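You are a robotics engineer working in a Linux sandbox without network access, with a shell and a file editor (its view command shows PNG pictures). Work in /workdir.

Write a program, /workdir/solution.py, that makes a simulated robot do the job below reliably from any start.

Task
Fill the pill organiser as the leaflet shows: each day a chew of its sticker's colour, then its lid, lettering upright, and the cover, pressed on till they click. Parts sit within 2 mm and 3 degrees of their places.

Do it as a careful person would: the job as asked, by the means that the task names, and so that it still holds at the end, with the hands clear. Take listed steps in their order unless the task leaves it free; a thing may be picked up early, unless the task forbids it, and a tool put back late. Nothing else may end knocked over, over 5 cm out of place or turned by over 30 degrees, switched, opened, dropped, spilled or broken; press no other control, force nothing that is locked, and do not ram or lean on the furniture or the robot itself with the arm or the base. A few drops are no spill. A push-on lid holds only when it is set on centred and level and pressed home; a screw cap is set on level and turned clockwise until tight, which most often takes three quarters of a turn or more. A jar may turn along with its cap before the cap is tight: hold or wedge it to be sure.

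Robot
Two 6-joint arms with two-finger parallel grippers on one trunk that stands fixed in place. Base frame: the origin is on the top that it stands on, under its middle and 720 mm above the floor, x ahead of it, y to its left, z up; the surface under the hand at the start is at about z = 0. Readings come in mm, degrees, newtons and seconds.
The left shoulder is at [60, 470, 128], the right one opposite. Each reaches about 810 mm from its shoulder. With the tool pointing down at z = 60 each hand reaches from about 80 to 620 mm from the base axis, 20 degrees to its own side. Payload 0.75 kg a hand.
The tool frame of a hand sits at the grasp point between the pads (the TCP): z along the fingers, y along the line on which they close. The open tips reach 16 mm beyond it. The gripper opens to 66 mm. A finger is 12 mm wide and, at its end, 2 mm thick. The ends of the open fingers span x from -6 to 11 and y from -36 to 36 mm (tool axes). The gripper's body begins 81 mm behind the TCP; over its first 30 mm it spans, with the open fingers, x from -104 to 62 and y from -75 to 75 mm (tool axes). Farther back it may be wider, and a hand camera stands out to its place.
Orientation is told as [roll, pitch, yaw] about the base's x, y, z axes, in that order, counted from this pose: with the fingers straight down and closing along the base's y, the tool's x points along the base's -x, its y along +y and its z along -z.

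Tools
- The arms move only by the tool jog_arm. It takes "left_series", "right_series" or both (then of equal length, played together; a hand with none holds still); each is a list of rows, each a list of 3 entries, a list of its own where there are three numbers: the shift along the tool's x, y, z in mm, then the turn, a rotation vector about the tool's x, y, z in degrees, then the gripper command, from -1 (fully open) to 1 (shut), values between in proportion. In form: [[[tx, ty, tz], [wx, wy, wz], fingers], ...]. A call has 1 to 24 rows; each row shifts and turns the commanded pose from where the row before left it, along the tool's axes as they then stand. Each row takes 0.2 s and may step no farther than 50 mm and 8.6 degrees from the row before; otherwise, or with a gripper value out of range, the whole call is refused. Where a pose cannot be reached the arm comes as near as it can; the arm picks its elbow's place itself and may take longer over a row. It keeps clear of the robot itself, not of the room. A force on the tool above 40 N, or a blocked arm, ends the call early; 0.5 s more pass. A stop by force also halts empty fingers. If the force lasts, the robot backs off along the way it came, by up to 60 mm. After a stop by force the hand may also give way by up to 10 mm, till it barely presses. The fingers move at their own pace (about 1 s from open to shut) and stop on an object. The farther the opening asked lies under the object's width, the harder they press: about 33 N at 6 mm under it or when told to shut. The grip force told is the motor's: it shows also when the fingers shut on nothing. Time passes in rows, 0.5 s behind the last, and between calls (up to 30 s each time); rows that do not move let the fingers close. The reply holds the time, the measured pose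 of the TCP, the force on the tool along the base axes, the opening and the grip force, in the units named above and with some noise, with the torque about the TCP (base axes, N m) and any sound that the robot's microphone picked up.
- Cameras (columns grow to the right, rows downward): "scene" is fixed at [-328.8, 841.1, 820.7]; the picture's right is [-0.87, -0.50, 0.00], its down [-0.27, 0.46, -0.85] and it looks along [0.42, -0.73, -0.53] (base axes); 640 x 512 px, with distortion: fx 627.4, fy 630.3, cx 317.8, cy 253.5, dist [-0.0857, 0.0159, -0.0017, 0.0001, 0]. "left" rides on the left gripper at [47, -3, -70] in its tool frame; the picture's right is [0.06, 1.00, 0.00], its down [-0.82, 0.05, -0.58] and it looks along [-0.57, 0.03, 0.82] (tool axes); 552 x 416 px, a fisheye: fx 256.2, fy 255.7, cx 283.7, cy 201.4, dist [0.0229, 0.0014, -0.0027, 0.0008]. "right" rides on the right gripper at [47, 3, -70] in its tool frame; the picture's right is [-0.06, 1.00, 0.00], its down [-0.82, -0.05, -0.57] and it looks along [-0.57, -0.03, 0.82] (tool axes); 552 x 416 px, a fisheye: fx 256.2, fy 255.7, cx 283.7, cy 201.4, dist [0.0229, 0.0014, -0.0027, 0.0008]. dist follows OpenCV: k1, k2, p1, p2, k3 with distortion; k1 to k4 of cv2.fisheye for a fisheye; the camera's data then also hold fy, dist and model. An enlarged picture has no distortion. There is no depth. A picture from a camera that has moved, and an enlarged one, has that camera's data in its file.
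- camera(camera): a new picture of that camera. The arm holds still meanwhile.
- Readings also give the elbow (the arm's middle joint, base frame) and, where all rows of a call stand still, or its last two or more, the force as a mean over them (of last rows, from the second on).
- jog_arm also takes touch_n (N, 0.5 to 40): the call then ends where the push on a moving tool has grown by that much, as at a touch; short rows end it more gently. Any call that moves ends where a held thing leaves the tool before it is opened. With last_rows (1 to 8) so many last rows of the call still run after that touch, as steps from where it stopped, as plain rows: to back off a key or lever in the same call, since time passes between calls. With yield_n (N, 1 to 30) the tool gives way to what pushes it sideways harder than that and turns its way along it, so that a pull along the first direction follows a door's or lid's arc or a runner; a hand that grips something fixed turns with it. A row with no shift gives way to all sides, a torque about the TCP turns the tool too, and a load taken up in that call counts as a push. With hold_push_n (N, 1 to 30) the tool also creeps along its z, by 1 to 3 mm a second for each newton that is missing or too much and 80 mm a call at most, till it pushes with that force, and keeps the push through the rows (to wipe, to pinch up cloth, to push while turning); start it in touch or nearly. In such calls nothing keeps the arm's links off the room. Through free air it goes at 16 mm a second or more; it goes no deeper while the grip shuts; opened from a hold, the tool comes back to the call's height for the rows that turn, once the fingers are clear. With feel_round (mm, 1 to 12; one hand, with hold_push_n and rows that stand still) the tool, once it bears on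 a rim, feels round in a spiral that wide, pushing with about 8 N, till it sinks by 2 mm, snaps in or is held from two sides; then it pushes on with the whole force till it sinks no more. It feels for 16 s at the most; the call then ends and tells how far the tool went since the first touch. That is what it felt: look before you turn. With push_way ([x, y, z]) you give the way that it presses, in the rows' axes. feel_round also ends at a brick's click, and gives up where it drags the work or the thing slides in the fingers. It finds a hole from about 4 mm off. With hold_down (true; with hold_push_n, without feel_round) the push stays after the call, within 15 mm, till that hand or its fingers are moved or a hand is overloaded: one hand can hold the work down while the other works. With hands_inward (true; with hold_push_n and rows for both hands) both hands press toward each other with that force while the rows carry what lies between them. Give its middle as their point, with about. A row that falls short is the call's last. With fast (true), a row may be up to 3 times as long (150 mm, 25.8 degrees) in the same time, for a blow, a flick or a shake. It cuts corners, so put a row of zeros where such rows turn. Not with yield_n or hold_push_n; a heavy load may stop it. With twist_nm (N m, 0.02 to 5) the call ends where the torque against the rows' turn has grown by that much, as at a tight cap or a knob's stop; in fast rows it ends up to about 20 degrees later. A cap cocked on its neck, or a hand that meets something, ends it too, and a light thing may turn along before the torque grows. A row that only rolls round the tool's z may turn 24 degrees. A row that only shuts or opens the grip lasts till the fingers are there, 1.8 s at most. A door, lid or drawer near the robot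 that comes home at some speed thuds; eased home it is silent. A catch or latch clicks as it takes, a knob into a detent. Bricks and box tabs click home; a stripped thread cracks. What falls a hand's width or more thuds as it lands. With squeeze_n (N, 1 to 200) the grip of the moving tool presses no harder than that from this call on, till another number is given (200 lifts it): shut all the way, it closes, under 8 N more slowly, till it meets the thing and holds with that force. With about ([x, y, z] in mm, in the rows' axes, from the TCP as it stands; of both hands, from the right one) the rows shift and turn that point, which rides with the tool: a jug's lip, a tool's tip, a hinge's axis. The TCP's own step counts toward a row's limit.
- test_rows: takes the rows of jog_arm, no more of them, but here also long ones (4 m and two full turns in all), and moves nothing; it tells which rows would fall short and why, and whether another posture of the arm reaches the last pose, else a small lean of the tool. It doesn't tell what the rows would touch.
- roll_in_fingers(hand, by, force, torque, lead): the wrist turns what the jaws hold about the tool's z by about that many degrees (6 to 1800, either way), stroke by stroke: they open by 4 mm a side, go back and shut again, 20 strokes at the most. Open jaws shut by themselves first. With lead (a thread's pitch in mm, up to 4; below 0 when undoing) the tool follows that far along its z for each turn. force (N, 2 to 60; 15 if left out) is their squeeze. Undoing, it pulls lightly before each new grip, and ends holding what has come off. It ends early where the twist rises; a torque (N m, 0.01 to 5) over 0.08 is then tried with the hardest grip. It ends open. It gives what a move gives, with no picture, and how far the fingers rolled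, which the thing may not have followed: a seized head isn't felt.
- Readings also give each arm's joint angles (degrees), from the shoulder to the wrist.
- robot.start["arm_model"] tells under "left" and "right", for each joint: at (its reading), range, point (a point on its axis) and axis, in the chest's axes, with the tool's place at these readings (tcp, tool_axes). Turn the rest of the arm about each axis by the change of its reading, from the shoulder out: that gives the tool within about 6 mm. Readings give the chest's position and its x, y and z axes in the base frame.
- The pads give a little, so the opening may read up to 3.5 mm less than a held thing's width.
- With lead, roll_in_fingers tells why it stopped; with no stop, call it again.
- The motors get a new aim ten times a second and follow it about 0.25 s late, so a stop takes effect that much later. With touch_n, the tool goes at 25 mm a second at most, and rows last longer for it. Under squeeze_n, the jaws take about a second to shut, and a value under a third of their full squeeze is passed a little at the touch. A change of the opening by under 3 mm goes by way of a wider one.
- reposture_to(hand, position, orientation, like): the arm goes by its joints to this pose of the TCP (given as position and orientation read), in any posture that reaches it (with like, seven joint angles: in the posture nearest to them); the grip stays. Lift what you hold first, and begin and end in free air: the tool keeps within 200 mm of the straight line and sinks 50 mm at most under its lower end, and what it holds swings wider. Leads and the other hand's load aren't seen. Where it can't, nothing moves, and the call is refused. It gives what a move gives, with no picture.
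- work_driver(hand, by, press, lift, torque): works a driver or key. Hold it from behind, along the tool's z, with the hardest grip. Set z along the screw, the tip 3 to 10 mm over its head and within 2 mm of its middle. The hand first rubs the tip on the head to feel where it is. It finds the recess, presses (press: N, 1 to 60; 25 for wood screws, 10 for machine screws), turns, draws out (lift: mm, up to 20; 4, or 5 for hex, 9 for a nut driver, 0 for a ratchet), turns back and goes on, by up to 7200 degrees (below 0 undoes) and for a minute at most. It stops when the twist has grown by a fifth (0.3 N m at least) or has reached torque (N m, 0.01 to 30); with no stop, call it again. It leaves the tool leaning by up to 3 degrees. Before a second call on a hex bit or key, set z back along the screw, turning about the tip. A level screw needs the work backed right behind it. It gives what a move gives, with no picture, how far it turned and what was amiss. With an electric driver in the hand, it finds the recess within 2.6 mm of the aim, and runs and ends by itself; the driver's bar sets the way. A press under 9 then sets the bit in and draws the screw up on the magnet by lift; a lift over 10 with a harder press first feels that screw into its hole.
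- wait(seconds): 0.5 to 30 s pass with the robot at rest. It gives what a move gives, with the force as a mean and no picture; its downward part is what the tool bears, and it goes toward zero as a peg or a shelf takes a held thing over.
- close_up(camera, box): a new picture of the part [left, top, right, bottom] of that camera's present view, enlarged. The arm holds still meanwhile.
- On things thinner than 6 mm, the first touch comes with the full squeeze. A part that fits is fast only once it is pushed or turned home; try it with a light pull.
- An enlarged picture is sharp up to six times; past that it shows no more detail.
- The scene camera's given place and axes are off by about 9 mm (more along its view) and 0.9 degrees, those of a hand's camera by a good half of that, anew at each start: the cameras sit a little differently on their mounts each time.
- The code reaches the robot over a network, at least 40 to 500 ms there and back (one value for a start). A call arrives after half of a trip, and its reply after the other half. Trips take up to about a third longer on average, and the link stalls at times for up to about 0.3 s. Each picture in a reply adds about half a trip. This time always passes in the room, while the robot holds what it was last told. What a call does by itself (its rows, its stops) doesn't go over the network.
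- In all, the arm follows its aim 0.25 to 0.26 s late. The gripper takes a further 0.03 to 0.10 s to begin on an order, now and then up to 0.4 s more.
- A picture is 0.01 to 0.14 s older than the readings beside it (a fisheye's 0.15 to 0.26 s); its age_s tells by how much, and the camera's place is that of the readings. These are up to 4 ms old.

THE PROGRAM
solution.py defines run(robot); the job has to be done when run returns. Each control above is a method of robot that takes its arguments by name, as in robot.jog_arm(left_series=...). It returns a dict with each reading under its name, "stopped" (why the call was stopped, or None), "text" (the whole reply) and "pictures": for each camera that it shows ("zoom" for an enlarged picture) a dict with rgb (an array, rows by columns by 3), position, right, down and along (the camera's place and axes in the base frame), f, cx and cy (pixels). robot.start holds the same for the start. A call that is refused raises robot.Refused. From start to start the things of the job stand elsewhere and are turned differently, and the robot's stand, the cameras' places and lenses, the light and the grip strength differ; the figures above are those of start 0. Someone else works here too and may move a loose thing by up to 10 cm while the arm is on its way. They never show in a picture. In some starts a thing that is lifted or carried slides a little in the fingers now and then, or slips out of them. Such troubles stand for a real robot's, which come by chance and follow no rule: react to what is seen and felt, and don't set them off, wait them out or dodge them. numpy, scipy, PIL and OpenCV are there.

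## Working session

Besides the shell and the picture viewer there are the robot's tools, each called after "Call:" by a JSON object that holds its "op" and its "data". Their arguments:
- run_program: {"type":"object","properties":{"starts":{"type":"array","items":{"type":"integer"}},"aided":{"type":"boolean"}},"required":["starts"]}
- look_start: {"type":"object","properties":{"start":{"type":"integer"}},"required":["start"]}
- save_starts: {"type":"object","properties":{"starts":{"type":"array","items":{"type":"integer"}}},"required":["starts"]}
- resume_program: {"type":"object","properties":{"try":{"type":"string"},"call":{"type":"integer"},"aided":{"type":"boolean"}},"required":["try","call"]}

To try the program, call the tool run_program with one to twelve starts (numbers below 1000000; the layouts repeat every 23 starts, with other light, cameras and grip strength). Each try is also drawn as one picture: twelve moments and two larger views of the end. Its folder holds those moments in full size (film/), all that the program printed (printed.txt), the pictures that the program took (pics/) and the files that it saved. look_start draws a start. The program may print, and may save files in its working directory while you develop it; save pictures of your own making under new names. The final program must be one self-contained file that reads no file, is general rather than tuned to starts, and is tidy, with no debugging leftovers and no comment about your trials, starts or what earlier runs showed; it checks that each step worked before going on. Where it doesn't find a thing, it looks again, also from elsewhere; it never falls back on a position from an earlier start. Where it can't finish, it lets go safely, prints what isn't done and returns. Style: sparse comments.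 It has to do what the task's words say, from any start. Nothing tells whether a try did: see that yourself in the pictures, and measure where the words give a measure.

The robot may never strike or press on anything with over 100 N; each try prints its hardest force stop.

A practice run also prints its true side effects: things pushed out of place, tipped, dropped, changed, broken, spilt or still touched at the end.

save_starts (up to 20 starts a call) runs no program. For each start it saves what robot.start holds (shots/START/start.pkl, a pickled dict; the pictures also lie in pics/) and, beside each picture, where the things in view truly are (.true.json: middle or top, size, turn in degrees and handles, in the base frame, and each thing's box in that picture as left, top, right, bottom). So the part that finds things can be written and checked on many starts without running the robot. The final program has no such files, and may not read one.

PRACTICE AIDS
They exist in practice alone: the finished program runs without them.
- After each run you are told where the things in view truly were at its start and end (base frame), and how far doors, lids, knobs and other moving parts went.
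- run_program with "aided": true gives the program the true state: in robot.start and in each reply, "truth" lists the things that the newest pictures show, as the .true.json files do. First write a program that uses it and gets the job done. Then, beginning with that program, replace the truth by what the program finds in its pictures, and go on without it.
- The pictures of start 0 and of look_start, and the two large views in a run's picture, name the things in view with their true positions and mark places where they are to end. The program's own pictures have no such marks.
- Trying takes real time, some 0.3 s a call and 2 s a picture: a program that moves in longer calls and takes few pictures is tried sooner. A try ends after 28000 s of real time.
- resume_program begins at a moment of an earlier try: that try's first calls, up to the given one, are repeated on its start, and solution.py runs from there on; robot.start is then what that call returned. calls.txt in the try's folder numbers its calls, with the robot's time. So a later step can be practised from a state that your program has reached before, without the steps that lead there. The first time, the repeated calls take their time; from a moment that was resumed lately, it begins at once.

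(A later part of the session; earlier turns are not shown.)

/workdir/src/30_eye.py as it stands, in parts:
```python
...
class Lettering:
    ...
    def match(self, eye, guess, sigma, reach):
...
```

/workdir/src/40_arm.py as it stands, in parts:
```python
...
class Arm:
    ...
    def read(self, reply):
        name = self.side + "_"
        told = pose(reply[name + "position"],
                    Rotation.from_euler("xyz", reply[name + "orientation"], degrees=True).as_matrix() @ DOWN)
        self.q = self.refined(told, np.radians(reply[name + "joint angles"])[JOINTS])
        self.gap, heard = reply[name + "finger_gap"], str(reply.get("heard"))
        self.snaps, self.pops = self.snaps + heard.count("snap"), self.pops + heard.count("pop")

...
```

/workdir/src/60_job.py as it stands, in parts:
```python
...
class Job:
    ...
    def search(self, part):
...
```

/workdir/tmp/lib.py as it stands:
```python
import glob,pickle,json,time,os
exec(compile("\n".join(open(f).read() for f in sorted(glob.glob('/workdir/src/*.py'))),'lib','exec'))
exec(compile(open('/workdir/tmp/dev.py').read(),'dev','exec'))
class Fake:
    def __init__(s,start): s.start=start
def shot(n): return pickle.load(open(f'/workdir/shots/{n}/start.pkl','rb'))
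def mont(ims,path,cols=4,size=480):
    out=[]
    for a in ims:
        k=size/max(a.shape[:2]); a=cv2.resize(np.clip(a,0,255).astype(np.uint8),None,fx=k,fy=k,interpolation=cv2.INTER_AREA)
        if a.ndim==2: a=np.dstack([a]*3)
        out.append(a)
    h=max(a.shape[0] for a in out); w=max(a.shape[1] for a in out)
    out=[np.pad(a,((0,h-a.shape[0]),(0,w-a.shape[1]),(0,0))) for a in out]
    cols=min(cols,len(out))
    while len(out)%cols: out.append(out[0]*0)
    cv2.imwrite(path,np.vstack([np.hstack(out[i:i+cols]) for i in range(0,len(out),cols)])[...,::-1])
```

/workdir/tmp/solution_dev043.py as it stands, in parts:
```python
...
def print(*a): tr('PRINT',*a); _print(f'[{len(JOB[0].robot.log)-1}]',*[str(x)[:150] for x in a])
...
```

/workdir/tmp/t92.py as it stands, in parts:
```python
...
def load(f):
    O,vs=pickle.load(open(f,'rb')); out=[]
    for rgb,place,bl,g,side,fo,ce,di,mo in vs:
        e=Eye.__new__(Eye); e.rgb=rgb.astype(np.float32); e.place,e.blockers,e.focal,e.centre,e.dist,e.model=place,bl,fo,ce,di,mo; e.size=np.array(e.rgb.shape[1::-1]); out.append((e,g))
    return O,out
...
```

```bash
cd /workdir && for r in runs/048_*; do echo $r; grep AUDIT $r/trace.txt | cut -d' ' -f3- | sed 's/ chew//' | cut -c1-150; done
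```

```text
runs/048_start82
0 0 pink last [ 0.2 -0.5] top [ 0.6 -0.8] 1.0 yaw 0.8 truth [ 1. -1.] [317.0, -41.0] cam [  2.   -0.7 146.2]
0 1 brown last [ 0.1 -0.2] top [ 0.4 -0.6] 0.89 yaw 0.0 truth [1. 0.] [317.0, -41.0] cam [  3.   -0.8 146.8]
0 2 pink last [ 0.5 -0.8] top [ 0.7 -1.2] 0.99 yaw 0.2 truth [ 1. -1.] [317.0, -41.0] cam [  2.2  -0.7 149.5]
0 3 green last [ 0.7 -1.1] top [ 0.9 -1.3] 0.96 yaw 0.4 truth [ 1. -1.] [317.0, -41.0] cam [  2.1  -1.3 150.2]
0 4 brown last [-0.3 -0.6] top [-0.2 -0.9] 0.89 yaw 0.3 truth [ 0. -1.] [317.0, -41.0] cam [  0.6   0.1 150.6]
0 5 pink last [-0.1 -1.2] top [ 0.4 -1.4] 0.91 yaw -0.5 truth [ 1. -1.] [317.0, -41.0] cam [ -0.2   0.8 148.6]
0 6 green last [0.5 0.3] top [0.4 0.9] 0.89 yaw -1.5 truth [1. 1.] [317.0, -41.0] cam [  0.6   1.1 149.4]
3 3 green last [ 0.7 -1.1] top [ 1.  -1.2] 0.9 yaw 0.6 truth [ 1. -1.] [319.0, -39.0] cam [ -0.5  -1.8 149.2]
3 4 brown last [-0.3 -0.6] top [-0.1 -0.8] 0.87 yaw 0.3 truth [ 0. -1.] [319.0, -39.0] cam [ -1.2  -3.  150.5]
3 5 pink last [-0.1 -1.2] top [ 0.5 -1.4] 0.89 yaw -0.5 truth [ 0. -1.] [319.0, -39.0] cam [ -2.5   0.9 149.3]
3 6 green last [0.5 0.3] top [0.5 0.9] 0.9 yaw -1.4 truth [0. 1.] [319.0, -39.0] cam [ -0.2  -0.3 147.8]
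6 6 green last [0.5 0.3] top [0.4 1.1] 0.84 yaw -1.5 truth [0. 1.] [319.0, -39.0] cam [ -1.8  -0.4 149.8]
runs/048_start85
0 0 pink last [-0.4 -0.5] top [-0.2 -0.8] 0.98 yaw -0.4 truth [ 0. -1.] [319.0, -90.0] cam [ -0.9  -0.2 148.6]
0 1 brown last [0.7 0.4] top [0.8 0.3] 1.0 yaw -0.1 truth [1. 1.] [319.0, -90.0] cam [  0.9  -2.7 149. ]
0 2 pink last [ 0.2 -0.3] top [ 0.3 -0.6] 0.98 yaw 0.1 truth [0. 0.] [319.0, -90.0] cam [  0.1   1.1 148.7]
0 3 green last [ 0.5 -1.3] top [ 0.6 -1.4] 1.0 yaw -0.4 truth [ 1. -1.] [319.0, -90.0] cam [ -1.2   0.3 149.7]
0 4 brown last [ 0.4 -0.1] top [ 0.3 -0.1] 1.0 yaw -0.6 truth [0. 0.] [319.0, -90.0] cam [  0.5  -0.5 148. ]
0 5 pink last [ 0.6 -0.2] top [ 0.7 -0.5] 1.0 yaw -0.3 truth [1. 0.] [319.0, -90.0] cam [ -1.9  -0.6 149. ]
0 6 green last [0.7 0.9] top [0.7 1. ] 1.0 yaw -0.3 truth [1. 1.] [319.0, -90.0] cam [  0.8   0.8 147.6]
3 3 green last [ 0.5 -1.3] top [ 0.6 -1.3] 1.0 yaw -0.4 truth [ 0. -1.] [319.0, -89.0] cam [  0.2  -1.7 148.5]
3 4 brown last [ 0.4 -0.1] top [0.5 0.2] 1.0 yaw -0.5 truth [0. 0.] [319.0, -89.0] cam [  1.   -1.2 150. ]
3 5 pink last [ 0.6 -0.2] top [ 0.8 -0.2] 0.98 yaw -0.4 truth [0. 0.] [319.0, -89.0] cam [  0.6  -0.2 151.1]
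3 6 green last [0.7 0.9] top [0.9 1.3] 1.0 yaw -0.4 truth [1. 1.] [319.0, -89.0] cam [  0.   -0.6 149.4]
6 6 green last [0.7 0.9] top [1.5 1.5] 1.0 yaw -0.4 truth [2. 2.] [318.0, -90.0] cam [ -0.3   0.9 151.4]
runs/048_start91
0 0 pink last [ 0.3 -0.5] top [ 0.2 -0.9] 0.98 yaw -0.6 truth [ 0. -1.] [268.0, -41.0] cam [ -0.   -0.  148.7]
0 1 brown last [-0.4  0.2] top [-0.2  0.3] 0.92 yaw 0.1 truth [0. 0.] [268.0, -41.0] cam [ -0.2  -0.1 150.4]
0 2 pink last [0.2 0.7] top [0.3 1. ] 0.93 yaw 0.7 truth [0. 1.] [268.0, -41.0] cam [ -0.6   0.9 148.8]
0 3 green last [ 0.3 -0.8] top [ 0.7 -0.8] 0.95 yaw -0.1 truth [ 1. -1.] [268.0, -41.0] cam [ -0.2  -1.2 148.7]
0 4 brown last [-0.7 -0.8] top [-0.5 -0.8] 0.95 yaw -0.4 truth [ 0. -1.] [268.0, -41.0] cam [ -0.1   1.  149.7]
0 5 pink last [0.1 0.4] top [0.  0.1] 0.93 yaw -0.1 truth [0. 0.] [268.0, -41.0] cam [  0.2   0.1 150.5]
0 6 green last [0.2 1.5] top [0.3 1.5] 1.0 yaw -0.1 truth [1. 2.] [268.0, -41.0] cam [ -2.8   1.3 150.1]
3 3 green last [ 0.3 -0.8] top [ 0.7 -0.7] 0.97 yaw 0.0 truth [ 1. -1.] [269.0, -39.0] cam [ -1.8  -3.  151.3]
3 4 brown last [-0.7 -0.8] top [-0.5 -0.8] 0.95 yaw -0.5 truth [-1. -1.] [269.0, -39.0] cam [ -0.6  -0.7 148.6]
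3 5 pink last [0.1 0.4] top [0.  0.1] 0.99 yaw 0.2 truth [0. 0.] [269.0, -39.0] cam [ -1.   -2.4 149.9]
3 6 green last [0.2 1.5] top [0.3 1.4] 1.0 yaw -0.3 truth [0. 1.] [269.0, -39.0] cam [ -1.1  -0.3 150.4]
6 6 green last [0.2 1.5] top [0.3 1.4] 0.98 yaw -0.4 truth [0. 2.] [268.0, -41.0] cam [ -0.1   1.8 150.1]
runs/048_start92
0 0 pink last [-0.5 -0.3] top [-0.4 -0.7] 0.98 yaw 0.6 truth [0. 0.] [318.0, -91.0] cam [  0.2  -0.6 150. ]
0 1 brown last [-0.1 -0.8] top [ 0.1 -1.1] 0.93 yaw 0.7 truth [ 0. -1.] [318.0, -91.0] cam [ -0.   -1.2 149.7]
0 2 pink last [-0.8 -0.2] top [-0.5 -0.2] 1.0 yaw 0.5 truth [-1.  0.] [318.0, -91.0] cam [  0.2  -2.6 147.9]
0 3 green last [-0.1 -0.2] top [-0.2 -0.3] 0.97 yaw -0.1 truth [0. 0.] [318.0, -91.0] cam [  0.2   2.1 149.4]
0 4 brown last [-0.  -0.4] top [-0.2 -0.5] 0.89 yaw -0.4 truth [-1.  0.] [318.0, -91.0] cam [  1.2  -0.3 149.6]
0 5 pink last [ 0.1 -0.4] top [ 0.3 -0.4] 1.0 yaw 0.6 truth [0. 0.] [318.0, -91.0] cam [ -0.2   0.1 149.4]
0 6 green last [ 0.1 -0.1] top [-0.1 -0.1] 0.96 yaw -0.2 truth [-1.  0.] [318.0, -91.0] cam [  1.3   0.2 151.2]
3 3 green last [-0.1 -0.2] top [-0.2 -0.2] 0.97 yaw -0.2 truth [0. 0.] [319.0, -89.0] cam [ -0.8   0.2 150.8]
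3 4 brown last [-0.  -0.4] top [-0.1 -0.4] 0.95 yaw -0.5 truth [ 0. -1.] [319.0, -89.0] cam [ -0.6  -1.2 148. ]
3 5 pink last [ 0.1 -0.4] top [ 0.3 -0.4] 1.0 yaw 0.6 truth [ 0. -1.] [319.0, -89.0] cam [ -0.7  -0.9 151.1]
3 6 green last [ 0.1 -0.1] top [-0.2 -0. ] 0.96 yaw -0.6 truth [0. 0.] [319.0, -89.0] cam [ -1.1  -0.2 150.2]
6 6 green last [ 0.1 -0.1] top [ 0.6 -0. ] 0.95 yaw -0.2 truth [1. 0.] [319.0, -89.0] cam [ -1.2   0.  149.1]
runs/048_start93
0 0 pink last [ 0.5 -0.4] top [ 0.4 -0.7] 0.97 yaw -0.1 truth [ 1. -1.] [318.0, -90.0] cam [  2.3  -1.7 150.2]
0 1 brown last [ 0.1 -0.4] top [ 0.1 -0.7] 0.72 yaw 0.7 truth [0. 0.] [318.0, -90.0] cam [  1.   -1.3 147.9]
0 2 pink last [-0.1 -0.5] top [-0.1 -0.9] 0.93 yaw 0.4 truth [ 0. -1.] [318.0, -90.0] cam [  2.1  -3.1 149.8]
0 3 green last [ 0.2 -0.3] top [ 0.5 -0.2] 0.97 yaw 0.6 truth [0. 0.] [318.0, -90.0] cam [ -0.4  -0.9 148.9]
0 4 brown last [-0.4 -0.5] top [ 0.1 -0.5] 0.73 yaw -0.4 truth [0. 0.] [318.0, -90.0] cam [ -0.8   0.3 149.6]
0 5 pink last [ 0.7 -0.2] top [ 0.7 -0.5] 0.98 yaw -0.5 truth [1. 0.] [318.0, -90.0] cam [  0.3   0.  150.3]
0 6 green last [-0.3  0.5] top [-0.2  0.7] 0.87 yaw 0.5 truth [0. 1.] [318.0, -90.0] cam [  0.7   0.9 150.9]
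3 3 green last [ 0.2 -0.3] top [ 0.6 -0.2] 0.97 yaw 0.3 truth [0. 0.] [319.0, -89.0] cam [ -1.7  -0.4 150.3]
3 4 brown last [-0.4 -0.5] top [ 0.  -0.4] 0.67 yaw -0.4 truth [0. 0.] [319.0, -89.0] cam [ -1.3  -1.3 148.3]
3 5 pink last [ 0.7 -0.2] top [ 0.7 -0.6] 0.95 yaw -0.9 truth [ 1. -1.] [319.0, -89.0] cam [ -0.7  -0.1 150.7]
3 6 green last [-0.3  0.5] top [-0.3  0.7] 0.84 yaw 0.1 truth [0. 1.] [319.0, -89.0] cam [ -0.6  -1.7 150.9]
6 6 green last [-0.3  0.5] top [-0.1  0.5] 0.8 yaw -0.2 truth [0. 0.] [319.0, -90.0] cam [ -1.7   1.5 148.2]
runs/048_start94
0 0 pink last [ 0.6 -0.1] top [-0.2 -0.4] 0.98 yaw -0.4 truth [-1. -1.] [318.0, -39.0] cam [  2.3  -3.3 149.8]
0 1 brown last [0.3 1.2] top [-0.1  1.2] 0.92 yaw 0.1 truth [0. 1.] [318.0, -39.0] cam [  0.    0.1 148.7]
0 2 pink last [-0.1 -0.4] top [-0.2 -0.1] 1.0 yaw 0.0 truth [0. 0.] [318.0, -39.0] cam [ -1.2  -0.2 147.9]
0 3 green last [-0.2  0.6] top [-0.1  0.4] 0.97 yaw -0.7 truth [0. 0.] [318.0, -39.0] cam [ -1.   -2.2 148.7]
0 4 brown last [ 0.5 -0.5] top [ 0.6 -0.5] 0.92 yaw -0.3 truth [ 1. -1.] [318.0, -39.0] cam [ -0.9   1.2 150.5]
0 5 pink last [-0.2 -0.4] top [-0.2 -0.7] 1.0 yaw -0.1 truth [ 0. -1.] [318.0, -39.0] cam [ -2.3  -1.5 149.6]
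0 6 green last [-0.1  0.9] top [-0.  1.] 0.93 yaw -0.1 truth [1. 1.] [318.0, -39.0] cam [ -0.6   0.1 148.7]
3 3 green last [-0.2  0.6] top [-0.2  0.8] 0.96 yaw -0.5 truth [0. 1.] [319.0, -39.0] cam [ -1.5  -0.1 150.2]
3 4 brown last [ 0.5 -0.5] top [ 0.5 -0.2] 0.91 yaw 0.1 truth [0. 0.] [319.0, -39.0] cam [ -1.7  -1.2 148.8]
3 5 pink last [-0.2 -0.4] top [-0.1 -0.3] 0.98 yaw -0.0 truth [0. 0.] [319.0, -39.0] cam [ -2.1   0.2 149. ]
3 6 green last [-0.1  0.9] top [0.1 1.3] 0.95 yaw -0.1 truth [0. 1.] [319.0, -39.0] cam [ -2.1   0.7 148.5]
6 6 green last [-0.1  0.9] top [0.4 1.5] 0.96 yaw -0.2 truth [0. 1.] [319.0, -39.0] cam [  0.3   0.7 149.4]
```

```bash
cd /workdir && grep "^\[2[5-9][0-9]\]\|^\[30[0-9]\]" runs/048_start82/trace.txt | cut -c1-200 | head -50; echo; grep "^\[6[4-9][0-9]\]\|^\[7[0-9][0-9]\]" runs/048_start93/trace.txt | cut -c1-200 | grep -v "org True\|ends" | tail -75
```

```text
[250]   org True 0.73 415 [-0.  -0.2  0.2  0.4 -0.4 -0.3]
[250]   letter 0.95 [-0.1  0.3 -0.1 -0.2  0.   0.4]
[250]   to_floor -0.1 0.988
[250]   seen brown chew 4 [-0.2  0.3  0.   0.   0.   0.4] truth [-1.  1. 16.] yaw 0 tilt 0
[252]   org True 0.94 464 [-0.1 -0.  -0.   0.3 -0.4 -0.1]
[252]   letter 0.98 [-0.5  0.3 -0.3 -0.4  0.4  0.1]
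[252]   to_floor -0.3 0.985
[252] SEEN brown chew 4 [-0.6  0.3  0.   0.   0.   0.1] truth [-1.  1. 16.] yaw 0 tilt 0
[252] DONE chew 4
[252] PLAN pink chew left (np.False_, 0) [ 425.6  368.5 -116.6] -> [120. -20.   0.  45.]
[258]   measure pink chew 0.67 74 [-0.7  0.3  2.8 -0.2 -0.   1.4]
[260]   measure pink chew 0.86 107 [-0.8  0.2  0.8  0.3  0.   0.4]
[261]   settle 0.54
[264]   settle 0.46
[265]   measure pink chew 0.85 107 [ 0.1 -0.3  0.1 -0.   0.  -0.3]
[266]   fingers 0.0 gap 17.6 moved [-0.5  0.2 -0.3 -0.  -0.1  0.4] elbow 110
[266]   grip pink chew 17.6 [-0.3  0.  -0.4  0.  -0.3  0. ]
[267]   EVENT None stopped in row 16 (left hand): the held thing left the tool; the commanded pose is now the measured one
[267] PRINT Trying again: the left arm was stopped: stopped in row 16 (left hand): the held thing left the tool; the commanded pose is now the measured one
[268]   fingers 5.8 gap 5.9 moved [ 0.2  0.4  0.  -0.  -0.   0.2] elbow 88
[275]   org False 0.00 0 [ 0.  0. -0.  0.  0.  0.]
[278]   org False 0.00 0 [ 0.  0. -0.  0.  0.  0.]
[281]   org False 0.00 0 [-0.  0. -0.  0.  0.  0.]
[281]   silhouettes 3 0.01
[281] EXAMINE pink chew [408.5 190.3  12. ] [403.3 192.2   0.    0.4  -0.8  56.9] [('calcium chew', [401.0, 198.0, 7.0], 0)]
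[281] PLAN pink chew left (np.False_, 0) [403.3 192.2 -33.1] -> [120. -20.   0.  45.]
[282] PRINT Trying again: a move of the left arm was refused: row 1 steps farther than a row can; nothing moved
[284] PLAN pink chew left (np.False_, 0) [ 402.9  192.2 -121. ] -> [120. -20.   0.  45.]
[289]   measure pink chew 1.00 124 [ 0.3  0.2 -0.6 -0.5  0.3 -0.4]
[291]   measure pink chew 1.00 124 [-0.5  0.5  2.1 -0.1  0.1 -0.2]
[294]   settle 0.68
[297]   settle 0.7
[298]   measure pink chew 1.00 124 [ 0.1 -0.5 -1.1 -0.1 -0.   0.5]
[299]   fingers 0.0 gap 17.6 moved [ 0.1  0.1  0.  -0.  -0.   0. ] elbow 94
[299]   grip pink chew 17.6 [ 0.8  0.  -0.9  0.  -0.8  0. ]
[300]   fingers 31.0 gap 30.6 moved [ 0.1  0.1 -0.1  0.  -0.   0. ] elbow 94
[303]   settle 0.51
[304]   measure pink chew 1.00 124 [ 0.1  0.7 -0.8 -0.1  0.  -0.4]
[305]   fingers 0.0 gap 17.6 moved [ 1.3  0.3  0.  -0.1  0.1 -0.1] elbow 94
[305]   grip pink chew 17.6 [ 1.5  0.  -0.3  0.  -0.8  0. ]
[308]   settle 0.69

[640]   measure Sunday lid 0.90 187 [ 0.6 -0.4  0.4  0.  -0.  -0.1]
[640] SEEN Sunday lid 6 [ 0.6 -0.4  0.   0.   0.  -0.1] truth [ 0. -0. 37.] yaw 0 tilt 0
[640] PLAN clear cover right (np.False_, 0) [ 456.  -136.   -84.5] -> [326.6 -92.2  23.  -90.6]
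[641] OVERVIEW [  0.   0. 200.  -0.  36.   0.] 0.0
[644]   measure clear cover 0.90 381 [ 7.   2.  -0.6 -0.   0.6  1.6]
[644]   measure clear cover 0.90 381 [ 3.1  2.4 -0.6 -0.1  0.7  1.6]
[644] COVER THERE True [ 458.6 -142.7   -0.6    0.     0.   -82.9]
[647]   measure clear cover 0.93 277 [ 0.   0.  -1.2  0.2  0.   0.2]
[649]   measure clear cover 0.86 243 [ 0.  -0.   0.8  0.   0.1  0.1]
[650]   settle 1.1
[660]   settle 0.45
[661]   fingers 0.0 gap 54.6 moved [-0.3  0.4 -0.2 -0.1  0.   0. ] elbow 70
[661]   grip clear cover 54.6 [-0.6  0.  -0.6  0.   0.4  0. ]
[663]   measure clear cover 0.71 186 [-0.  -0.2  0.4 -0.2  0.  -0.7]
[665]   on seat [ 0.5 -2.9 33.9 -0.3 -0.3  0.2]
[667]   on seat [ 1.7  2.4 26.6  0.8 -0.  -0. ]
[668]   settle 0.68
[671]   settle 0.56
[673]   SNAP False clear cover [-1.7  1.  -1.6  0.2  0.2  0.2]
[673] PRINT Trying again: the clear cover did not click
[675]   settle 1.76
[677]   settle 0.99
[678]   fingers 65.6 gap 65.9 moved [-0.3  0.4 -0.3 -0.1 -0.1 -0. ] elbow 69
[679] PUT DOWN [ 458.7 -142.8   -1.     0.     0.   -82.6]
[682] PLAN clear cover right (np.False_, 0) [ 458.2 -142.1  -82.5] -> [326.5 -92.2  23.  -90.6]
[683] OVERVIEW [ 60.    0.  200.  -37.4   0.  176.1] 0.0
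[687]   org False 0.38 7 [0.  0.7 0.  0.  0.  0. ]
[687]   measure clear cover 0.91 385 [-0.3  1.3 -2.5 -0.   0.6  0.1]
[687]   measure clear cover 0.92 387 [-1.7  3.7 -2.4 -0.   0.7 -0.8]
[687] COVER THERE True [ 459.4 -141.8   -2.4    0.     0.   -82.4]
[690]   measure clear cover 0.93 277 [-0.1 -0.3  0.3 -0.2  0.3  0.3]
[692]   measure clear cover 0.69 198 [-0.  -0.3  0.7 -0.   0.1  0.2]
[693]   settle 1.12
[696]   settle 0.26
[697]   fingers 0.0 gap 54.6 moved [ 0.1 -0.2 -0.2  0.  -0.  -0. ] elbow 68
[697]   grip clear cover 54.6 [-0.2  0.  -0.  -0.  -0.1  0. ]
[699]   measure clear cover 0.78 211 [ 0.   0.2  1.3  0.1  0.9 -0.5]
[701]   on seat [ 0.4 -2.5 34.6  0.5 -0.8  0.1]
[703]   on seat [ 1.8  1.5 26.9  0.2 -0.5 -0.3]
[706]   settle 0.79
[708]   settle 1.04
[710]   SNAP False clear cover [-0.7  1.  -0.3 -0.   0.7 -0.1]
[710] PRINT Trying again: the clear cover did not click
[712]   settle 1.72
[713]   settle 0.48
[714]   fingers 65.6 gap 65.9 moved [-0.5  0.3 -0.  -0.1 -0.2  0. ] elbow 68
[715] PUT DOWN [ 458.8 -141.8   -1.5    0.     0.   -82. ]
[718] PLAN clear cover right (np.False_, 8) [ 458.5 -141.7  -81.7] -> [326.5 -92.2  23.  -90.6]
[719] OVERVIEW [ -0.  -0. 200.   0.  36.  -0.] 0.0
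[723]   org False 0.98 50 [ 0.2 -0.3 -0.3 -0.1 -0.  -0. ]
[723]   measure clear cover 0.87 369 [ 1.2 -0.6 -0.6  0.3  0.3  0.2]
[723]   measure clear cover 0.87 368 [ 3.3  1.6 -0.7  0.3  0.3  0. ]
[723] COVER THERE True [ 458.1 -143.    -0.6    0.     0.   -81.5]
[726]   measure clear cover 0.89 275 [ 0.  -0.5 -0.9  0.1  0.1  0.1]
[728]   measure clear cover 0.91 263 [-0.   0.2  0.4  0.   0.2  0.1]
[729]   settle 1.03
[732]   settle 0.44
[733]   fingers 0.0 gap 54.6 moved [ 0.   0.2 -0.1  0.   0.1  0. ] elbow 75
[733]   grip clear cover 54.6 [-0.3  0.   0.1  0.   0.6  0. ]
[735]   measure clear cover 0.79 206 [ 0.  -0.   0.6 -0.2  0.3 -0.6]
[737]   on seat [ 1.5 -2.2 33.3 -0.2 -0.   0.2]
[739]   on seat [ 3.4  2.6 26.1  0.7 -0.5 -0.5]
[741]   settle 0.28
[743]   settle 0.57
[745]   EVENT snap stopped in row 3 (right hand): it sank and bears again, or is held from two sides; the commanded pose is now the measured one
[745]   SNAP True clear cover [ 1.4 -1.6 -2.5  0.9  0.2 -0.6]
[745] DONE cover 3
[746]   fingers 66.0 gap 65.9 moved [-0.6  0.2 -0.2 -0.1 -0.3 -0. ] elbow 93
[749] PRINT The organiser is filled and closed.
```

```bash
cd /workdir && cat > tmp/t95.py <<'E'
exec(open('/workdir/tmp/lib.py').read())
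import sys,re
for run_ in sys.argv[1:]:
    L=pickle.load(open(f'runs/{run_}/log.pkl','rb')); T=open(f'runs/{run_}/trace.txt').read().split('\n')
    print(run_)
    def org(i,d):
        while 0<=i<len(L):
            r=L[i][2]
            if L[i][0] in('camera','close_up'):
                o=[t for t in r.get('truth',[]) if 'pill org' in t['name']]
                if o: return o[0]['centre'][:2],o[0]['yaw']
            i+=d
    for l in T:
        m=re.match(r'\[(\d+)\]\s+SNAP (\w+) (\w+) \w+ (.*)',l)
        if m:
            i=int(m[1]); n,k,r=L[i]; side='right' if 'right_series' in k else 'left'
            txt=r['text'].split('\n'); 
            felt=[t for t in txt if 'feel' in t or 'touch' in t]
            print(' ',i,m[3][:3],m[2],m[4],'press' if 'feel_round' in k else 'plain',round(r['clock']-L[i-1][2]['clock'],1),'F',L[i-1][2].get(side+'_contact_force'),r[side+'_contact_force'],org(i,-1),org(i,1),str(r['stopped'])[31:90])
print(L[i][2]['text'])
E
python3 tmp/t95.py 048_start85 048_start92 048_start94 048_start91 048_start82 048_start93 | cut -c1-250
```

```text
048_start85
  389 Mon True [-1.2 -1.1  0.5  0.1  0.2 -0.2] press 2.0 F [-5.6, -9.7, -0.3] [-3.5, -4.8, -0.4] ([319.0, -91.0], -90.0) ([318.0, -90.0], -90.0) it sank and bears again, or is held from two sides; the com
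  415 Tue True [-0.8  1.1  0.5  0.4  0.5 -0. ] press 1.9 F [-2.1, -1.8, 3.5] [-6.2, -9.6, -2.7] ([318.0, -90.0], -90.0) ([319.0, -90.0], -90.0) it sank and bears again, or is held from two sides; the com
  446 Wed True [-1.5 -0.   0.4  0.3  0.7  0.1] press 2.1 F [0.2, 0.0, 5.4] [-2.4, -2.8, 0.5] ([319.0, -90.0], -90.0) ([319.0, -89.0], -90.0) it sank and bears again, or is held from two sides; the com
  532 Thu False [-1.   1.2  4.3  0.4  0.5  0.8] press 1.9 F [-9.7, -13.5, 3.1] [-3.7, -4.0, -0.5] ([319.0, -89.0], -90.0) ([319.0, -89.0], -90.0) it sank and bears again, or is held from two sides; the com
  540 Thu True [ 0.1 -0.3  0.4  0.2  0.1 -0.1] press 1.8 F [0.4, 1.8, 6.6] [-2.0, -2.6, 2.0] ([319.0, -89.0], -90.0) ([319.0, -89.0], -90.0) it sank and bears again, or is held from two sides; the com
  564 Fri True [-0.2 -0.2  0.5  0.3  0.3  0.1] press 1.9 F [1.6, 0.6, 4.2] [0.5, 2.1, 1.7] ([319.0, -89.0], -90.0) ([319.0, -89.0], -90.0) it sank and bears again, or is held from two sides; the com
  589 Sat True [ 0.6 -1.   0.4 -0.   0.   0.3] press 2.1 F [0.7, 1.0, 6.2] [1.7, 0.9, 0.9] ([319.0, -89.0], -90.0) ([318.0, -90.0], -90.0) it sank and bears again, or is held from two sides; the com
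  627 Sun True [-0.6  0.4  0.3  0.4  0.1  0. ] press 2.0 F [1.6, 1.2, 4.5] [0.1, 1.0, 4.0] ([318.0, -90.0], -90.0) ([319.0, -90.0], -90.0) it sank and bears again, or is held from two sides; the com
  656 cle True [ 2.1 -0.1  0.1  0.5 -0.7  0.2] press 4.9 F [-5.7, -9.8, -0.4] [-2.0, -1.7, 1.1] ([319.0, -90.0], -90.0) None it sank and bears again, or is held from two sides; the com
048_start92
  375 Mon True [-2.2  1.   0.4  0.4  0.4 -0.1] press 1.9 F [-8.4, -16.2, -0.2] [8.4, 14.7, 6.4] ([318.0, -91.0], -90.0) ([319.0, -89.0], -90.0) it sank and bears again, or is held from two sides; the com
  399 Tue True [-0.4  0.   0.2  0.3  0.3 -0. ] press 1.9 F [-0.8, -0.3, 2.8] [7.2, 11.7, 5.6] ([319.0, -89.0], -90.0) ([318.0, -89.0], -90.0) it sank and bears again, or is held from two sides; the com
  425 Wed True [-1.2  0.3  0.4  0.2  0.  -0.1] press 1.8 F [1.2, 0.2, 2.3] [5.2, 9.1, 3.7] ([318.0, -89.0], -90.0) ([319.0, -89.0], -90.0) it sank and bears again, or is held from two sides; the com
  459 Thu True [ 0.1 -0.3  0.3  0.1  0.  -0.2] press 1.7 F [2.2, 1.8, 6.6] [-2.3, -2.8, -1.5] ([319.0, -89.0], -90.0) ([319.0, -90.0], -90.0) it sank and bears again, or is held from two sides; the com
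  482 Fri True [-1.8  0.2  0.8  0.4  0.5  0.3] press 2.5 F [0.7, -0.9, 7.4] [-0.5, 0.5, 2.4] ([319.0, -90.0], -90.0) ([319.0, -89.0], -90.0) it sank and bears again, or is held from two sides; the com
  516 Sat True [-0.3  0.2  0.9  0.2  0.3  0.1] press 1.8 F [1.6, 0.3, 3.8] [-0.1, 0.0, 0.2] ([319.0, -89.0], -90.0) ([319.0, -89.0], -90.0) it sank and bears again, or is held from two sides; the com
  545 Sun True [-0.3 -0.5  1.   0.  -0.  -0. ] press 1.7 F [1.2, 0.2, 6.3] [-0.3, 0.0, 2.3] ([319.0, -89.0], -90.0) ([319.0, -89.0], -90.0) it sank and bears again, or is held from two sides; the com
  578 cle True [ 1.2 -0.3  0.6  0.4 -0.   0.1] press 5.1 F [-6.5, -8.9, -1.1] [-5.3, -7.0, -1.3] ([319.0, -89.0], -90.0) None it sank and bears again, or is held from two sides; the com
048_start94
  387 Mon True [-1.   0.5  1.3 -0.2  0.7 -0.1] press 3.4 F [-1.6, -1.8, 1.7] [7.0, 9.3, 5.7] ([318.0, -39.0], -90.0) ([318.0, -39.0], -90.0) it sank and bears again, or is held from two sides; the com
  415 Tue True [-0.5  0.3  0.2  0.4  0.3 -0. ] press 2.0 F [-0.7, -2.1, 3.2] [4.0, 2.3, 3.1] ([318.0, -39.0], -90.0) ([318.0, -39.0], -90.0) it sank and bears again, or is held from two sides; the com
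  439 Wed True [-0.2  0.4  0.8  0.1  0.1 -0.1] press 2.0 F [-5.1, -8.0, 2.7] [6.4, 11.4, 4.7] ([318.0, -39.0], -90.0) ([319.0, -39.0], -90.0) it sank and bears again, or is held from two sides; the com
  483 Thu True [-0.3 -0.1  0.2  0.   0.1 -0.1] press 1.8 F [-3.4, -5.8, 1.6] [-2.7, -3.8, 0.0] ([319.0, -39.0], -90.0) ([319.0, -39.0], -90.0) it sank and bears again, or is held from two sides; the com
  504 Fri True [-1.2 -0.1  0.5  0.3  0.4  0.1] press 1.8 F [1.4, 1.7, 4.3] [-0.8, -1.4, 0.4] ([319.0, -39.0], -90.0) ([319.0, -39.0], -90.0) it sank and bears again, or is held from two sides; the com
  538 Sat True [-0.5 -0.1  0.2  0.2  0.4  0.3] press 1.8 F [0.5, 1.8, 4.4] [-0.7, -0.4, 0.4] ([319.0, -39.0], -90.0) ([319.0, -39.0], -90.0) it sank and bears again, or is held from two sides; the com
  564 Sun True [-0.1 -0.   1.3 -0.  -0.   0.1] press 1.7 F [-2.8, -3.2, 5.4] [-1.2, 0.0, 2.2] ([319.0, -39.0], -90.0) ([319.0, -39.0], -90.0) it sank and bears again, or is held from two sides; the com
  600 cle True [ 1.7 -0.2 -1.1  0.2 -0.6 -0. ] press 4.7 F [-8.9, -13.2, -0.1] [6.4, 8.5, 4.3] ([319.0, -39.0], -90.0) None it sank and bears again, or is held from two sides; the com
048_start91
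  343 Mon True [-1.3  1.1 -0.   0.2  0.6 -0. ] press 2.3 F [0.3, 0.3, 3.9] [1.7, 2.8, 3.2] ([268.0, -41.0], -90.0) ([269.0, -40.0], -90.0) it sank and bears again, or is held from two sides; the com
  407 Tue True [-1.7  0.5  0.6  0.4  0.5  0.2] press 2.8 F [-0.6, -0.1, 2.5] [2.1, 3.1, 2.4] ([269.0, -40.0], -90.0) ([269.0, -39.0], -90.0) it sank and bears again, or is held from two sides; the com
  431 Wed True [-0.3 -0.   0.7 -0.2  0.3  0.2] press 1.8 F [0.8, 1.9, 4.1] [-2.0, -4.3, -0.8] ([269.0, -39.0], -90.0) ([269.0, -39.0], -90.0) it sank and bears again, or is held from two sides; the com
  474 Thu True [ 0.2 -0.4  0.8  0.  -0.1 -0.1] press 1.5 F [2.0, 2.3, 5.5] [-1.4, -2.9, -0.6] ([269.0, -39.0], -90.0) ([269.0, -40.0], -90.0) it sank and bears again, or is held from two sides; the com
  497 Fri True [-0.7  0.3  0.6  0.1  0.4 -0.3] press 1.8 F [0.8, 2.6, 4.2] [-0.2, -0.6, 1.1] ([269.0, -40.0], -90.0) ([269.0, -39.0], -90.0) it sank and bears again, or is held from two sides; the com
  530 Sat True [ 1.5 -1.   0.5 -0.   0.  -0.1] press 1.8 F [1.3, 2.9, 5.1] [-0.1, 0.4, 2.4] ([269.0, -39.0], -90.0) ([268.0, -41.0], -90.0) it sank and bears again, or is held from two sides; the com
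  570 Sun True [-1.9  0.   0.8  0.3  0.6  0.5] press 1.5 F [0.9, 0.8, 4.8] [0.8, 0.2, 2.0] ([268.0, -41.0], -90.0) ([268.0, -39.0], -90.0) it sank and bears again, or is held from two sides; the com
  607 cle True [ 1.1  0.1 -1.7  0.   0.1 -0. ] press 4.6 F [-8.4, -14.0, -1.1] [4.5, 8.2, 5.1] ([268.0, -39.0], -90.0) None it sank and bears again, or is held from two sides; the com
048_start82
  514 Mon True [-0.9 -0.   0.5  0.2  0.3 -0. ] press 2.2 F [-1.9, -1.0, 4.9] [3.3, 5.7, 3.0] ([317.0, -41.0], -90.0) ([317.0, -41.0], -90.0) it sank and bears again, or is held from two sides; the com
  539 Tue True [-2.7  0.9  0.6  0.4  0.9 -0.1] press 2.6 F [1.0, 1.3, 3.2] [4.1, 7.2, 2.3] ([317.0, -41.0], -90.0) ([318.0, -39.0], -90.0) it sank and bears again, or is held from two sides; the com
  568 Wed True [-0.8  0.9  0.7  0.5  0.7  0.2] press 2.8 F [3.8, 6.8, 6.0] [4.8, 8.9, 5.2] ([318.0, -39.0], -90.0) ([319.0, -39.0], -90.0) it sank and bears again, or is held from two sides; the com
  606 Thu True [-0.1 -0.3  0.6  0.   0.2 -0.2] press 2.2 F [0.7, 2.1, 3.9] [-2.7, -2.7, 1.2] ([319.0, -39.0], -90.0) ([319.0, -39.0], -90.0) it sank and bears again, or is held from two sides; the com
  631 Fri True [-0.7 -1.  -0.   0.2  0.5  0.3] press 2.4 F [-0.2, 0.8, 5.7] [-1.2, -1.6, 1.1] ([319.0, -39.0], -90.0) ([318.0, -39.0], -90.0) it sank and bears again, or is held from two sides; the com
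  655 Sat True [-0.2  0.2  0.3  0.1  0.1 -0. ] press 2.6 F [-0.5, -1.5, 4.1] [-2.0, -2.0, 1.3] ([318.0, -39.0], -90.0) ([319.0, -39.0], -90.0) it sank and bears again, or is held from two sides; the com
  683 Sun True [ 1.2 -0.3  0.8 -0.2 -0.   0. ] press 2.2 F [0.3, -0.1, 8.0] [-1.0, -0.6, 1.9] ([319.0, -39.0], -90.0) ([319.0, -40.0], -90.0) it sank and bears again, or is held from two sides; the com
  718 cle True [-3.6 -0.1 -0.9  0.5  0.9  0. ] press 6.4 F [-6.2, -9.5, -1.3] [-4.7, -6.4, -2.2] ([319.0, -40.0], -90.0) None it sank and bears again, or is held from two sides; the com
048_start93
  432 Mon True [-1.8  0.9  1.3  0.3  0.6 -0.2] press 1.9 F [-2.7, -5.6, 1.5] [0.4, 0.4, 1.6] ([318.0, -90.0], -90.0) ([319.0, -89.0], -90.0) it sank and bears again, or is held from two sides; the com
  454 Tue True [-0.5 -0.2  0.9  0.3  0.6 -0.3] press 2.5 F [2.2, 4.1, 4.3] [-5.6, -8.0, -1.3] ([319.0, -89.0], -90.0) ([319.0, -89.0], -90.0) it sank and bears again, or is held from two sides; the com
  477 Wed True [-1.6  0.5  0.7  0.3  0.1 -0.1] press 2.1 F [-4.8, -7.3, 4.2] [-2.0, -3.5, -0.8] ([319.0, -89.0], -90.0) ([319.0, -89.0], -90.0) it sank and bears again, or is held from two sides; the com
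  513 Thu True [-0.3  0.2  0.3  0.   0.2  0.1] press 1.8 F [0.9, 0.3, 3.8] [-1.6, -1.6, -0.2] ([319.0, -89.0], -90.0) ([319.0, -89.0], -90.0) it sank and bears again, or is held from two sides; the com
  541 Fri True [ 1.1 -0.9  0.5  0.1  0.3  0.2] press 1.7 F [1.7, 3.9, 7.8] [1.0, 0.5, 0.5] ([319.0, -89.0], -90.0) ([318.0, -91.0], -90.0) it sank and bears again, or is held from two sides; the com
  563 Sat True [-1.4  0.6  0.4  0.3  0.3  0. ] press 1.7 F [0.0, 0.0, 3.8] [0.8, 0.8, 2.1] ([318.0, -91.0], -90.0) ([319.0, -90.0], -90.0) it sank and bears again, or is held from two sides; the com
  636 Sun True [ 1.7 -0.4  0.9 -0.2  0.1 -0.2] press 1.6 F [0.2, 1.5, 6.9] [-0.5, -1.1, 1.1] ([319.0, -89.0], -90.0) ([319.0, -91.0], -90.0) it sank and bears again, or is held from two sides; the com
  673 cle False [-1.7  1.  -1.6  0.2  0.2  0.2] press 17.6 F [-5.4, -9.7, 0.3] [-8.9, -9.9, 8.8] ([319.0, -91.0], -90.0) ([319.0, -89.0], -90.0) 
  710 cle False [-0.7  1.  -0.3 -0.   0.7 -0.1] press 17.4 F [-5.1, -9.5, 1.7] [-8.7, -8.9, 11.9] ([319.0, -89.0], -90.0) ([319.0, -89.0], -90.0) 
  745 cle True [ 1.4 -1.6 -2.5  0.9  0.2 -0.6] press 8.9 F [-7.3, -10.6, 1.1] [-3.9, -5.2, -1.5] ([319.0, -89.0], -90.0) None it sank and bears again, or is held from two sides; the com
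clock: 1231.1
left_position: [295.1, 433.2, 248.5]
left_orientation: [1.6, 0.1, 3.0]
left_contact_force: [-0.3, 0.2, 0.6]
left_mean force: [0.05, 0.03, 0.04]
left_torque: [0.01, -0.02, -0.03]
left_finger_gap: 28.7
left_grasp_force: 0.0
left_joint angles: [10.2, -22.5, 0.0, 108.6, -1.5, 94.4, 13.0]
left_elbow: [1.1, 480.9, 428.2]
right_position: [328.3, -88.7, 46.4]
right_orientation: [3.7, 6.9, -85.6]
right_contact_force: [-3.9, -5.2, -1.5]
right_mean force: [-1.12, -4.25, 10.5]
right_torque: [0.33, -0.23, 0.01]
right_finger_gap: 54.6
right_grasp_force: 22.0
right_joint angles: [54.2, 23.1, 0.0, 93.9, 2.0, 55.3, 138.9]
right_elbow: [161.0, -329.9, 381.2]
right joints allow a turn about the tool's z of: [30.0, -310.0]
the right tool went since the first touch: [-2.5, -0.7, -3.2]
chest position: [-0.1, 0.0, 128.0]
chest axes: [[1.0, 0.0, 0.0], [0.0, 1.0, 0.0], [0.0, 0.0, 1.0]]
heard: snap
stopped in row 3 (right hand): it sank and bears again, or is held from two sides; the commanded pose is now the measured one
```

```bash
cd /workdir && cat > tmp/t96.py <<'E'
import glob,re,numpy as np,collections,sys
np.set_printoptions(precision=2,suppress=True,linewidth=200)
def v(s): return np.array([float(x) for x in re.search(r'\[([^\]]*)\]',s)[1].split()])
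rows=[]; aud=[]
for f in sorted(sum([glob.glob(f'runs/{p}*/trace.txt') for p in sys.argv[1:]],[])):
    on=None; cur=None; final={}
    for l in open(f):
        l=l.split('] ',1)[1] if '] ' in l else l
        if l.startswith('PLAN'):
            m=re.match(r'PLAN (\w+) (\w+) (\w+) \((\S+), (\S+)\)',l); side,tilt=m[3],int(m[5]); goal=v(l.split('->')[1]); n=0; on=None; cur=None
        elif 'on seat' in l: on=v(l)
        elif l.startswith('  seen') and 'chew' in l:
            if on is not None: n+=1; cur=dict(f=f,day=int(l.split()[3]),col=l.split()[1],side=side,tilt=tilt,on=on,i=v(l),c=None,n=n,yaw=goal[3]); rows.append(cur); on=None
        elif l.startswith('SEEN') and 'chew' in l and cur is not None and cur['c'] is None: cur['c']=v(l); final[cur['day']]=cur
        elif l.startswith('AUDIT 0'):
            d=int(l.split()[2]); top=v(l.split('top')[1]); r=final.get(d)
            if r is not None:
                s=1 if r['yaw']>0 else -1
                r['top']=np.array([s*top[1],-s*top[0]])
def st(name,A):
    A=np.array(A)
    if len(A)>2: print(f'{name:28s} n={len(A):3d} mean',A.mean(0),'sd',A.std(0))
for key,groups in (('all',[None]),('side',['left','right']),('col',['pink','brown','green']),('day',range(7)),('tilt',[0,8])):
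    for g in groups:
        R=[r for r in rows if g is None or r[key]==g]; C=[r for r in R if r['c'] is not None]; T=[r for r in R if 'top' in r]
        print('--',key,g)
        if key=='all':
            st('on',[r['on'][:3] for r in R]); st('i-on',[r['i'][:2]-r['on'][:2] for r in R]); st('top',[r['top'] for r in T])
            for n in (1,2,3): st(f'i try {n}',[np.r_[r['i'][:2],np.hypot(*r['i'][:2])] for r in R if r['n']==n])
        st('i',[r['i'][:2] for r in R]); st('c-i',[r['c'][:2]-r['i'][:2] for r in C]); st('top-c',[r['top']-r['c'][:2] for r in T])
E
python3 tmp/t96.py 043 045 047 048
```

```text
-- all None
on                           n=238 mean [-0.09 -0.06  0.53] sd [0.55 0.48 0.63]
i-on                         n=238 mean [0.02 0.05] sd [0.57 0.35]
top                          n= 42 mean [-0.6 -0.1] sd [0.5  0.41]
i try 1                      n=209 mean [-0.09 -0.01  0.75] sd [0.7  0.53 0.45]
i try 2                      n= 29 mean [ 0.05 -0.03  0.56] sd [0.46 0.42 0.28]
i                            n=238 mean [-0.07 -0.01] sd [0.68 0.51]
c-i                          n=214 mean [-0.25  0.01] sd [0.43 0.2 ]
top-c                        n= 42 mean [-0.2  -0.06] sd [0.16 0.23]
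-- side left
i                            n= 95 mean [-0.12 -0.08] sd [0.64 0.5 ]
c-i                          n= 87 mean [-0.26  0.01] sd [0.1  0.16]
top-c                        n= 19 mean [-0.26 -0.04] sd [0.12 0.28]
-- side right
i                            n=143 mean [-0.04  0.04] sd [0.7  0.51]
c-i                          n=127 mean [-0.24  0.  ] sd [0.55 0.22]
top-c                        n= 23 mean [-0.14 -0.08] sd [0.17 0.19]
-- col pink
i                            n=104 mean [ 0.16 -0.08] sd [0.59 0.52]
c-i                          n= 90 mean [-0.26  0.03] sd [0.14 0.14]
top-c                        n= 18 mean [-0.28 -0.06] sd [0.11 0.27]
-- col brown
i                            n= 68 mean [-0.32 -0.04] sd [0.75 0.51]
c-i                          n= 62 mean [-0.28  0.  ] sd [0.1  0.16]
top-c                        n= 12 mean [-0.13 -0.12] sd [0.14 0.21]
-- col green
i                            n= 66 mean [-0.17  0.14] sd [0.6  0.47]
c-i                          n= 62 mean [-0.19 -0.02] sd [0.77 0.28]
top-c                        n= 12 mean [-0.12 -0.02] sd [0.17 0.18]
-- day 0
i                            n= 33 mean [ 0.11 -0.11] sd [0.44 0.5 ]
c-i                          n= 30 mean [-0.27  0.04] sd [0.11 0.2 ]
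top-c                        n=  6 mean [-0.33  0.05] sd [0.05 0.38]
-- day 1
i                            n= 34 mean [-0.39 -0.16] sd [0.71 0.48]
c-i                          n= 32 mean [-0.28  0.01] sd [0.1  0.15]
top-c                        n=  6 mean [-0.2  -0.13] sd [0.14 0.2 ]
-- day 2
i                            n= 36 mean [ 0.07 -0.02] sd [0.71 0.56]
c-i                          n= 31 mean [-0.26  0.02] sd [0.11 0.08]
top-c                        n=  6 mean [-0.28 -0.1 ] sd [0.13 0.13]
-- day 3
i                            n= 34 mean [-0.16  0.02] sd [0.65 0.5 ]
c-i                          n= 31 mean [-0.26  0.02] sd [0.07 0.11]
top-c                        n=  6 mean [-0.08 -0.03] sd [0.11 0.23]
-- day 4
i                            n= 34 mean [-0.26  0.09] sd [0.77 0.5 ]
c-i                          n= 30 mean [-0.28 -0.  ] sd [0.1  0.17]
top-c                        n=  6 mean [-0.07 -0.1 ] sd [0.11 0.22]
-- day 5
i                            n= 35 mean [ 0.3  -0.12] sd [0.57 0.5 ]
c-i                          n= 29 mean [-0.25  0.02] sd [0.19 0.12]
top-c                        n=  6 mean [-0.23 -0.12] sd [0.11 0.2 ]
-- day 6
i                            n= 32 mean [-0.18  0.26] sd [0.55 0.41]
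c-i                          n= 31 mean [-0.11 -0.05] sd [1.08 0.38]
top-c                        n=  6 mean [-0.17 -0.  ] sd [0.21 0.12]
-- tilt 0
i                            n=202 mean [-0.08 -0.  ] sd [0.69 0.53]
c-i                          n=180 mean [-0.26  0.  ] sd [0.47 0.2 ]
top-c                        n= 37 mean [-0.18 -0.06] sd [0.15 0.25]
-- tilt 8
i                            n= 36 mean [-0.02 -0.03] sd [0.61 0.41]
c-i                          n= 34 mean [-0.18  0.03] sd [0.08 0.19]
top-c                        n=  5 mean [-0.32 -0.08] sd [0.15 0.1 ]
```

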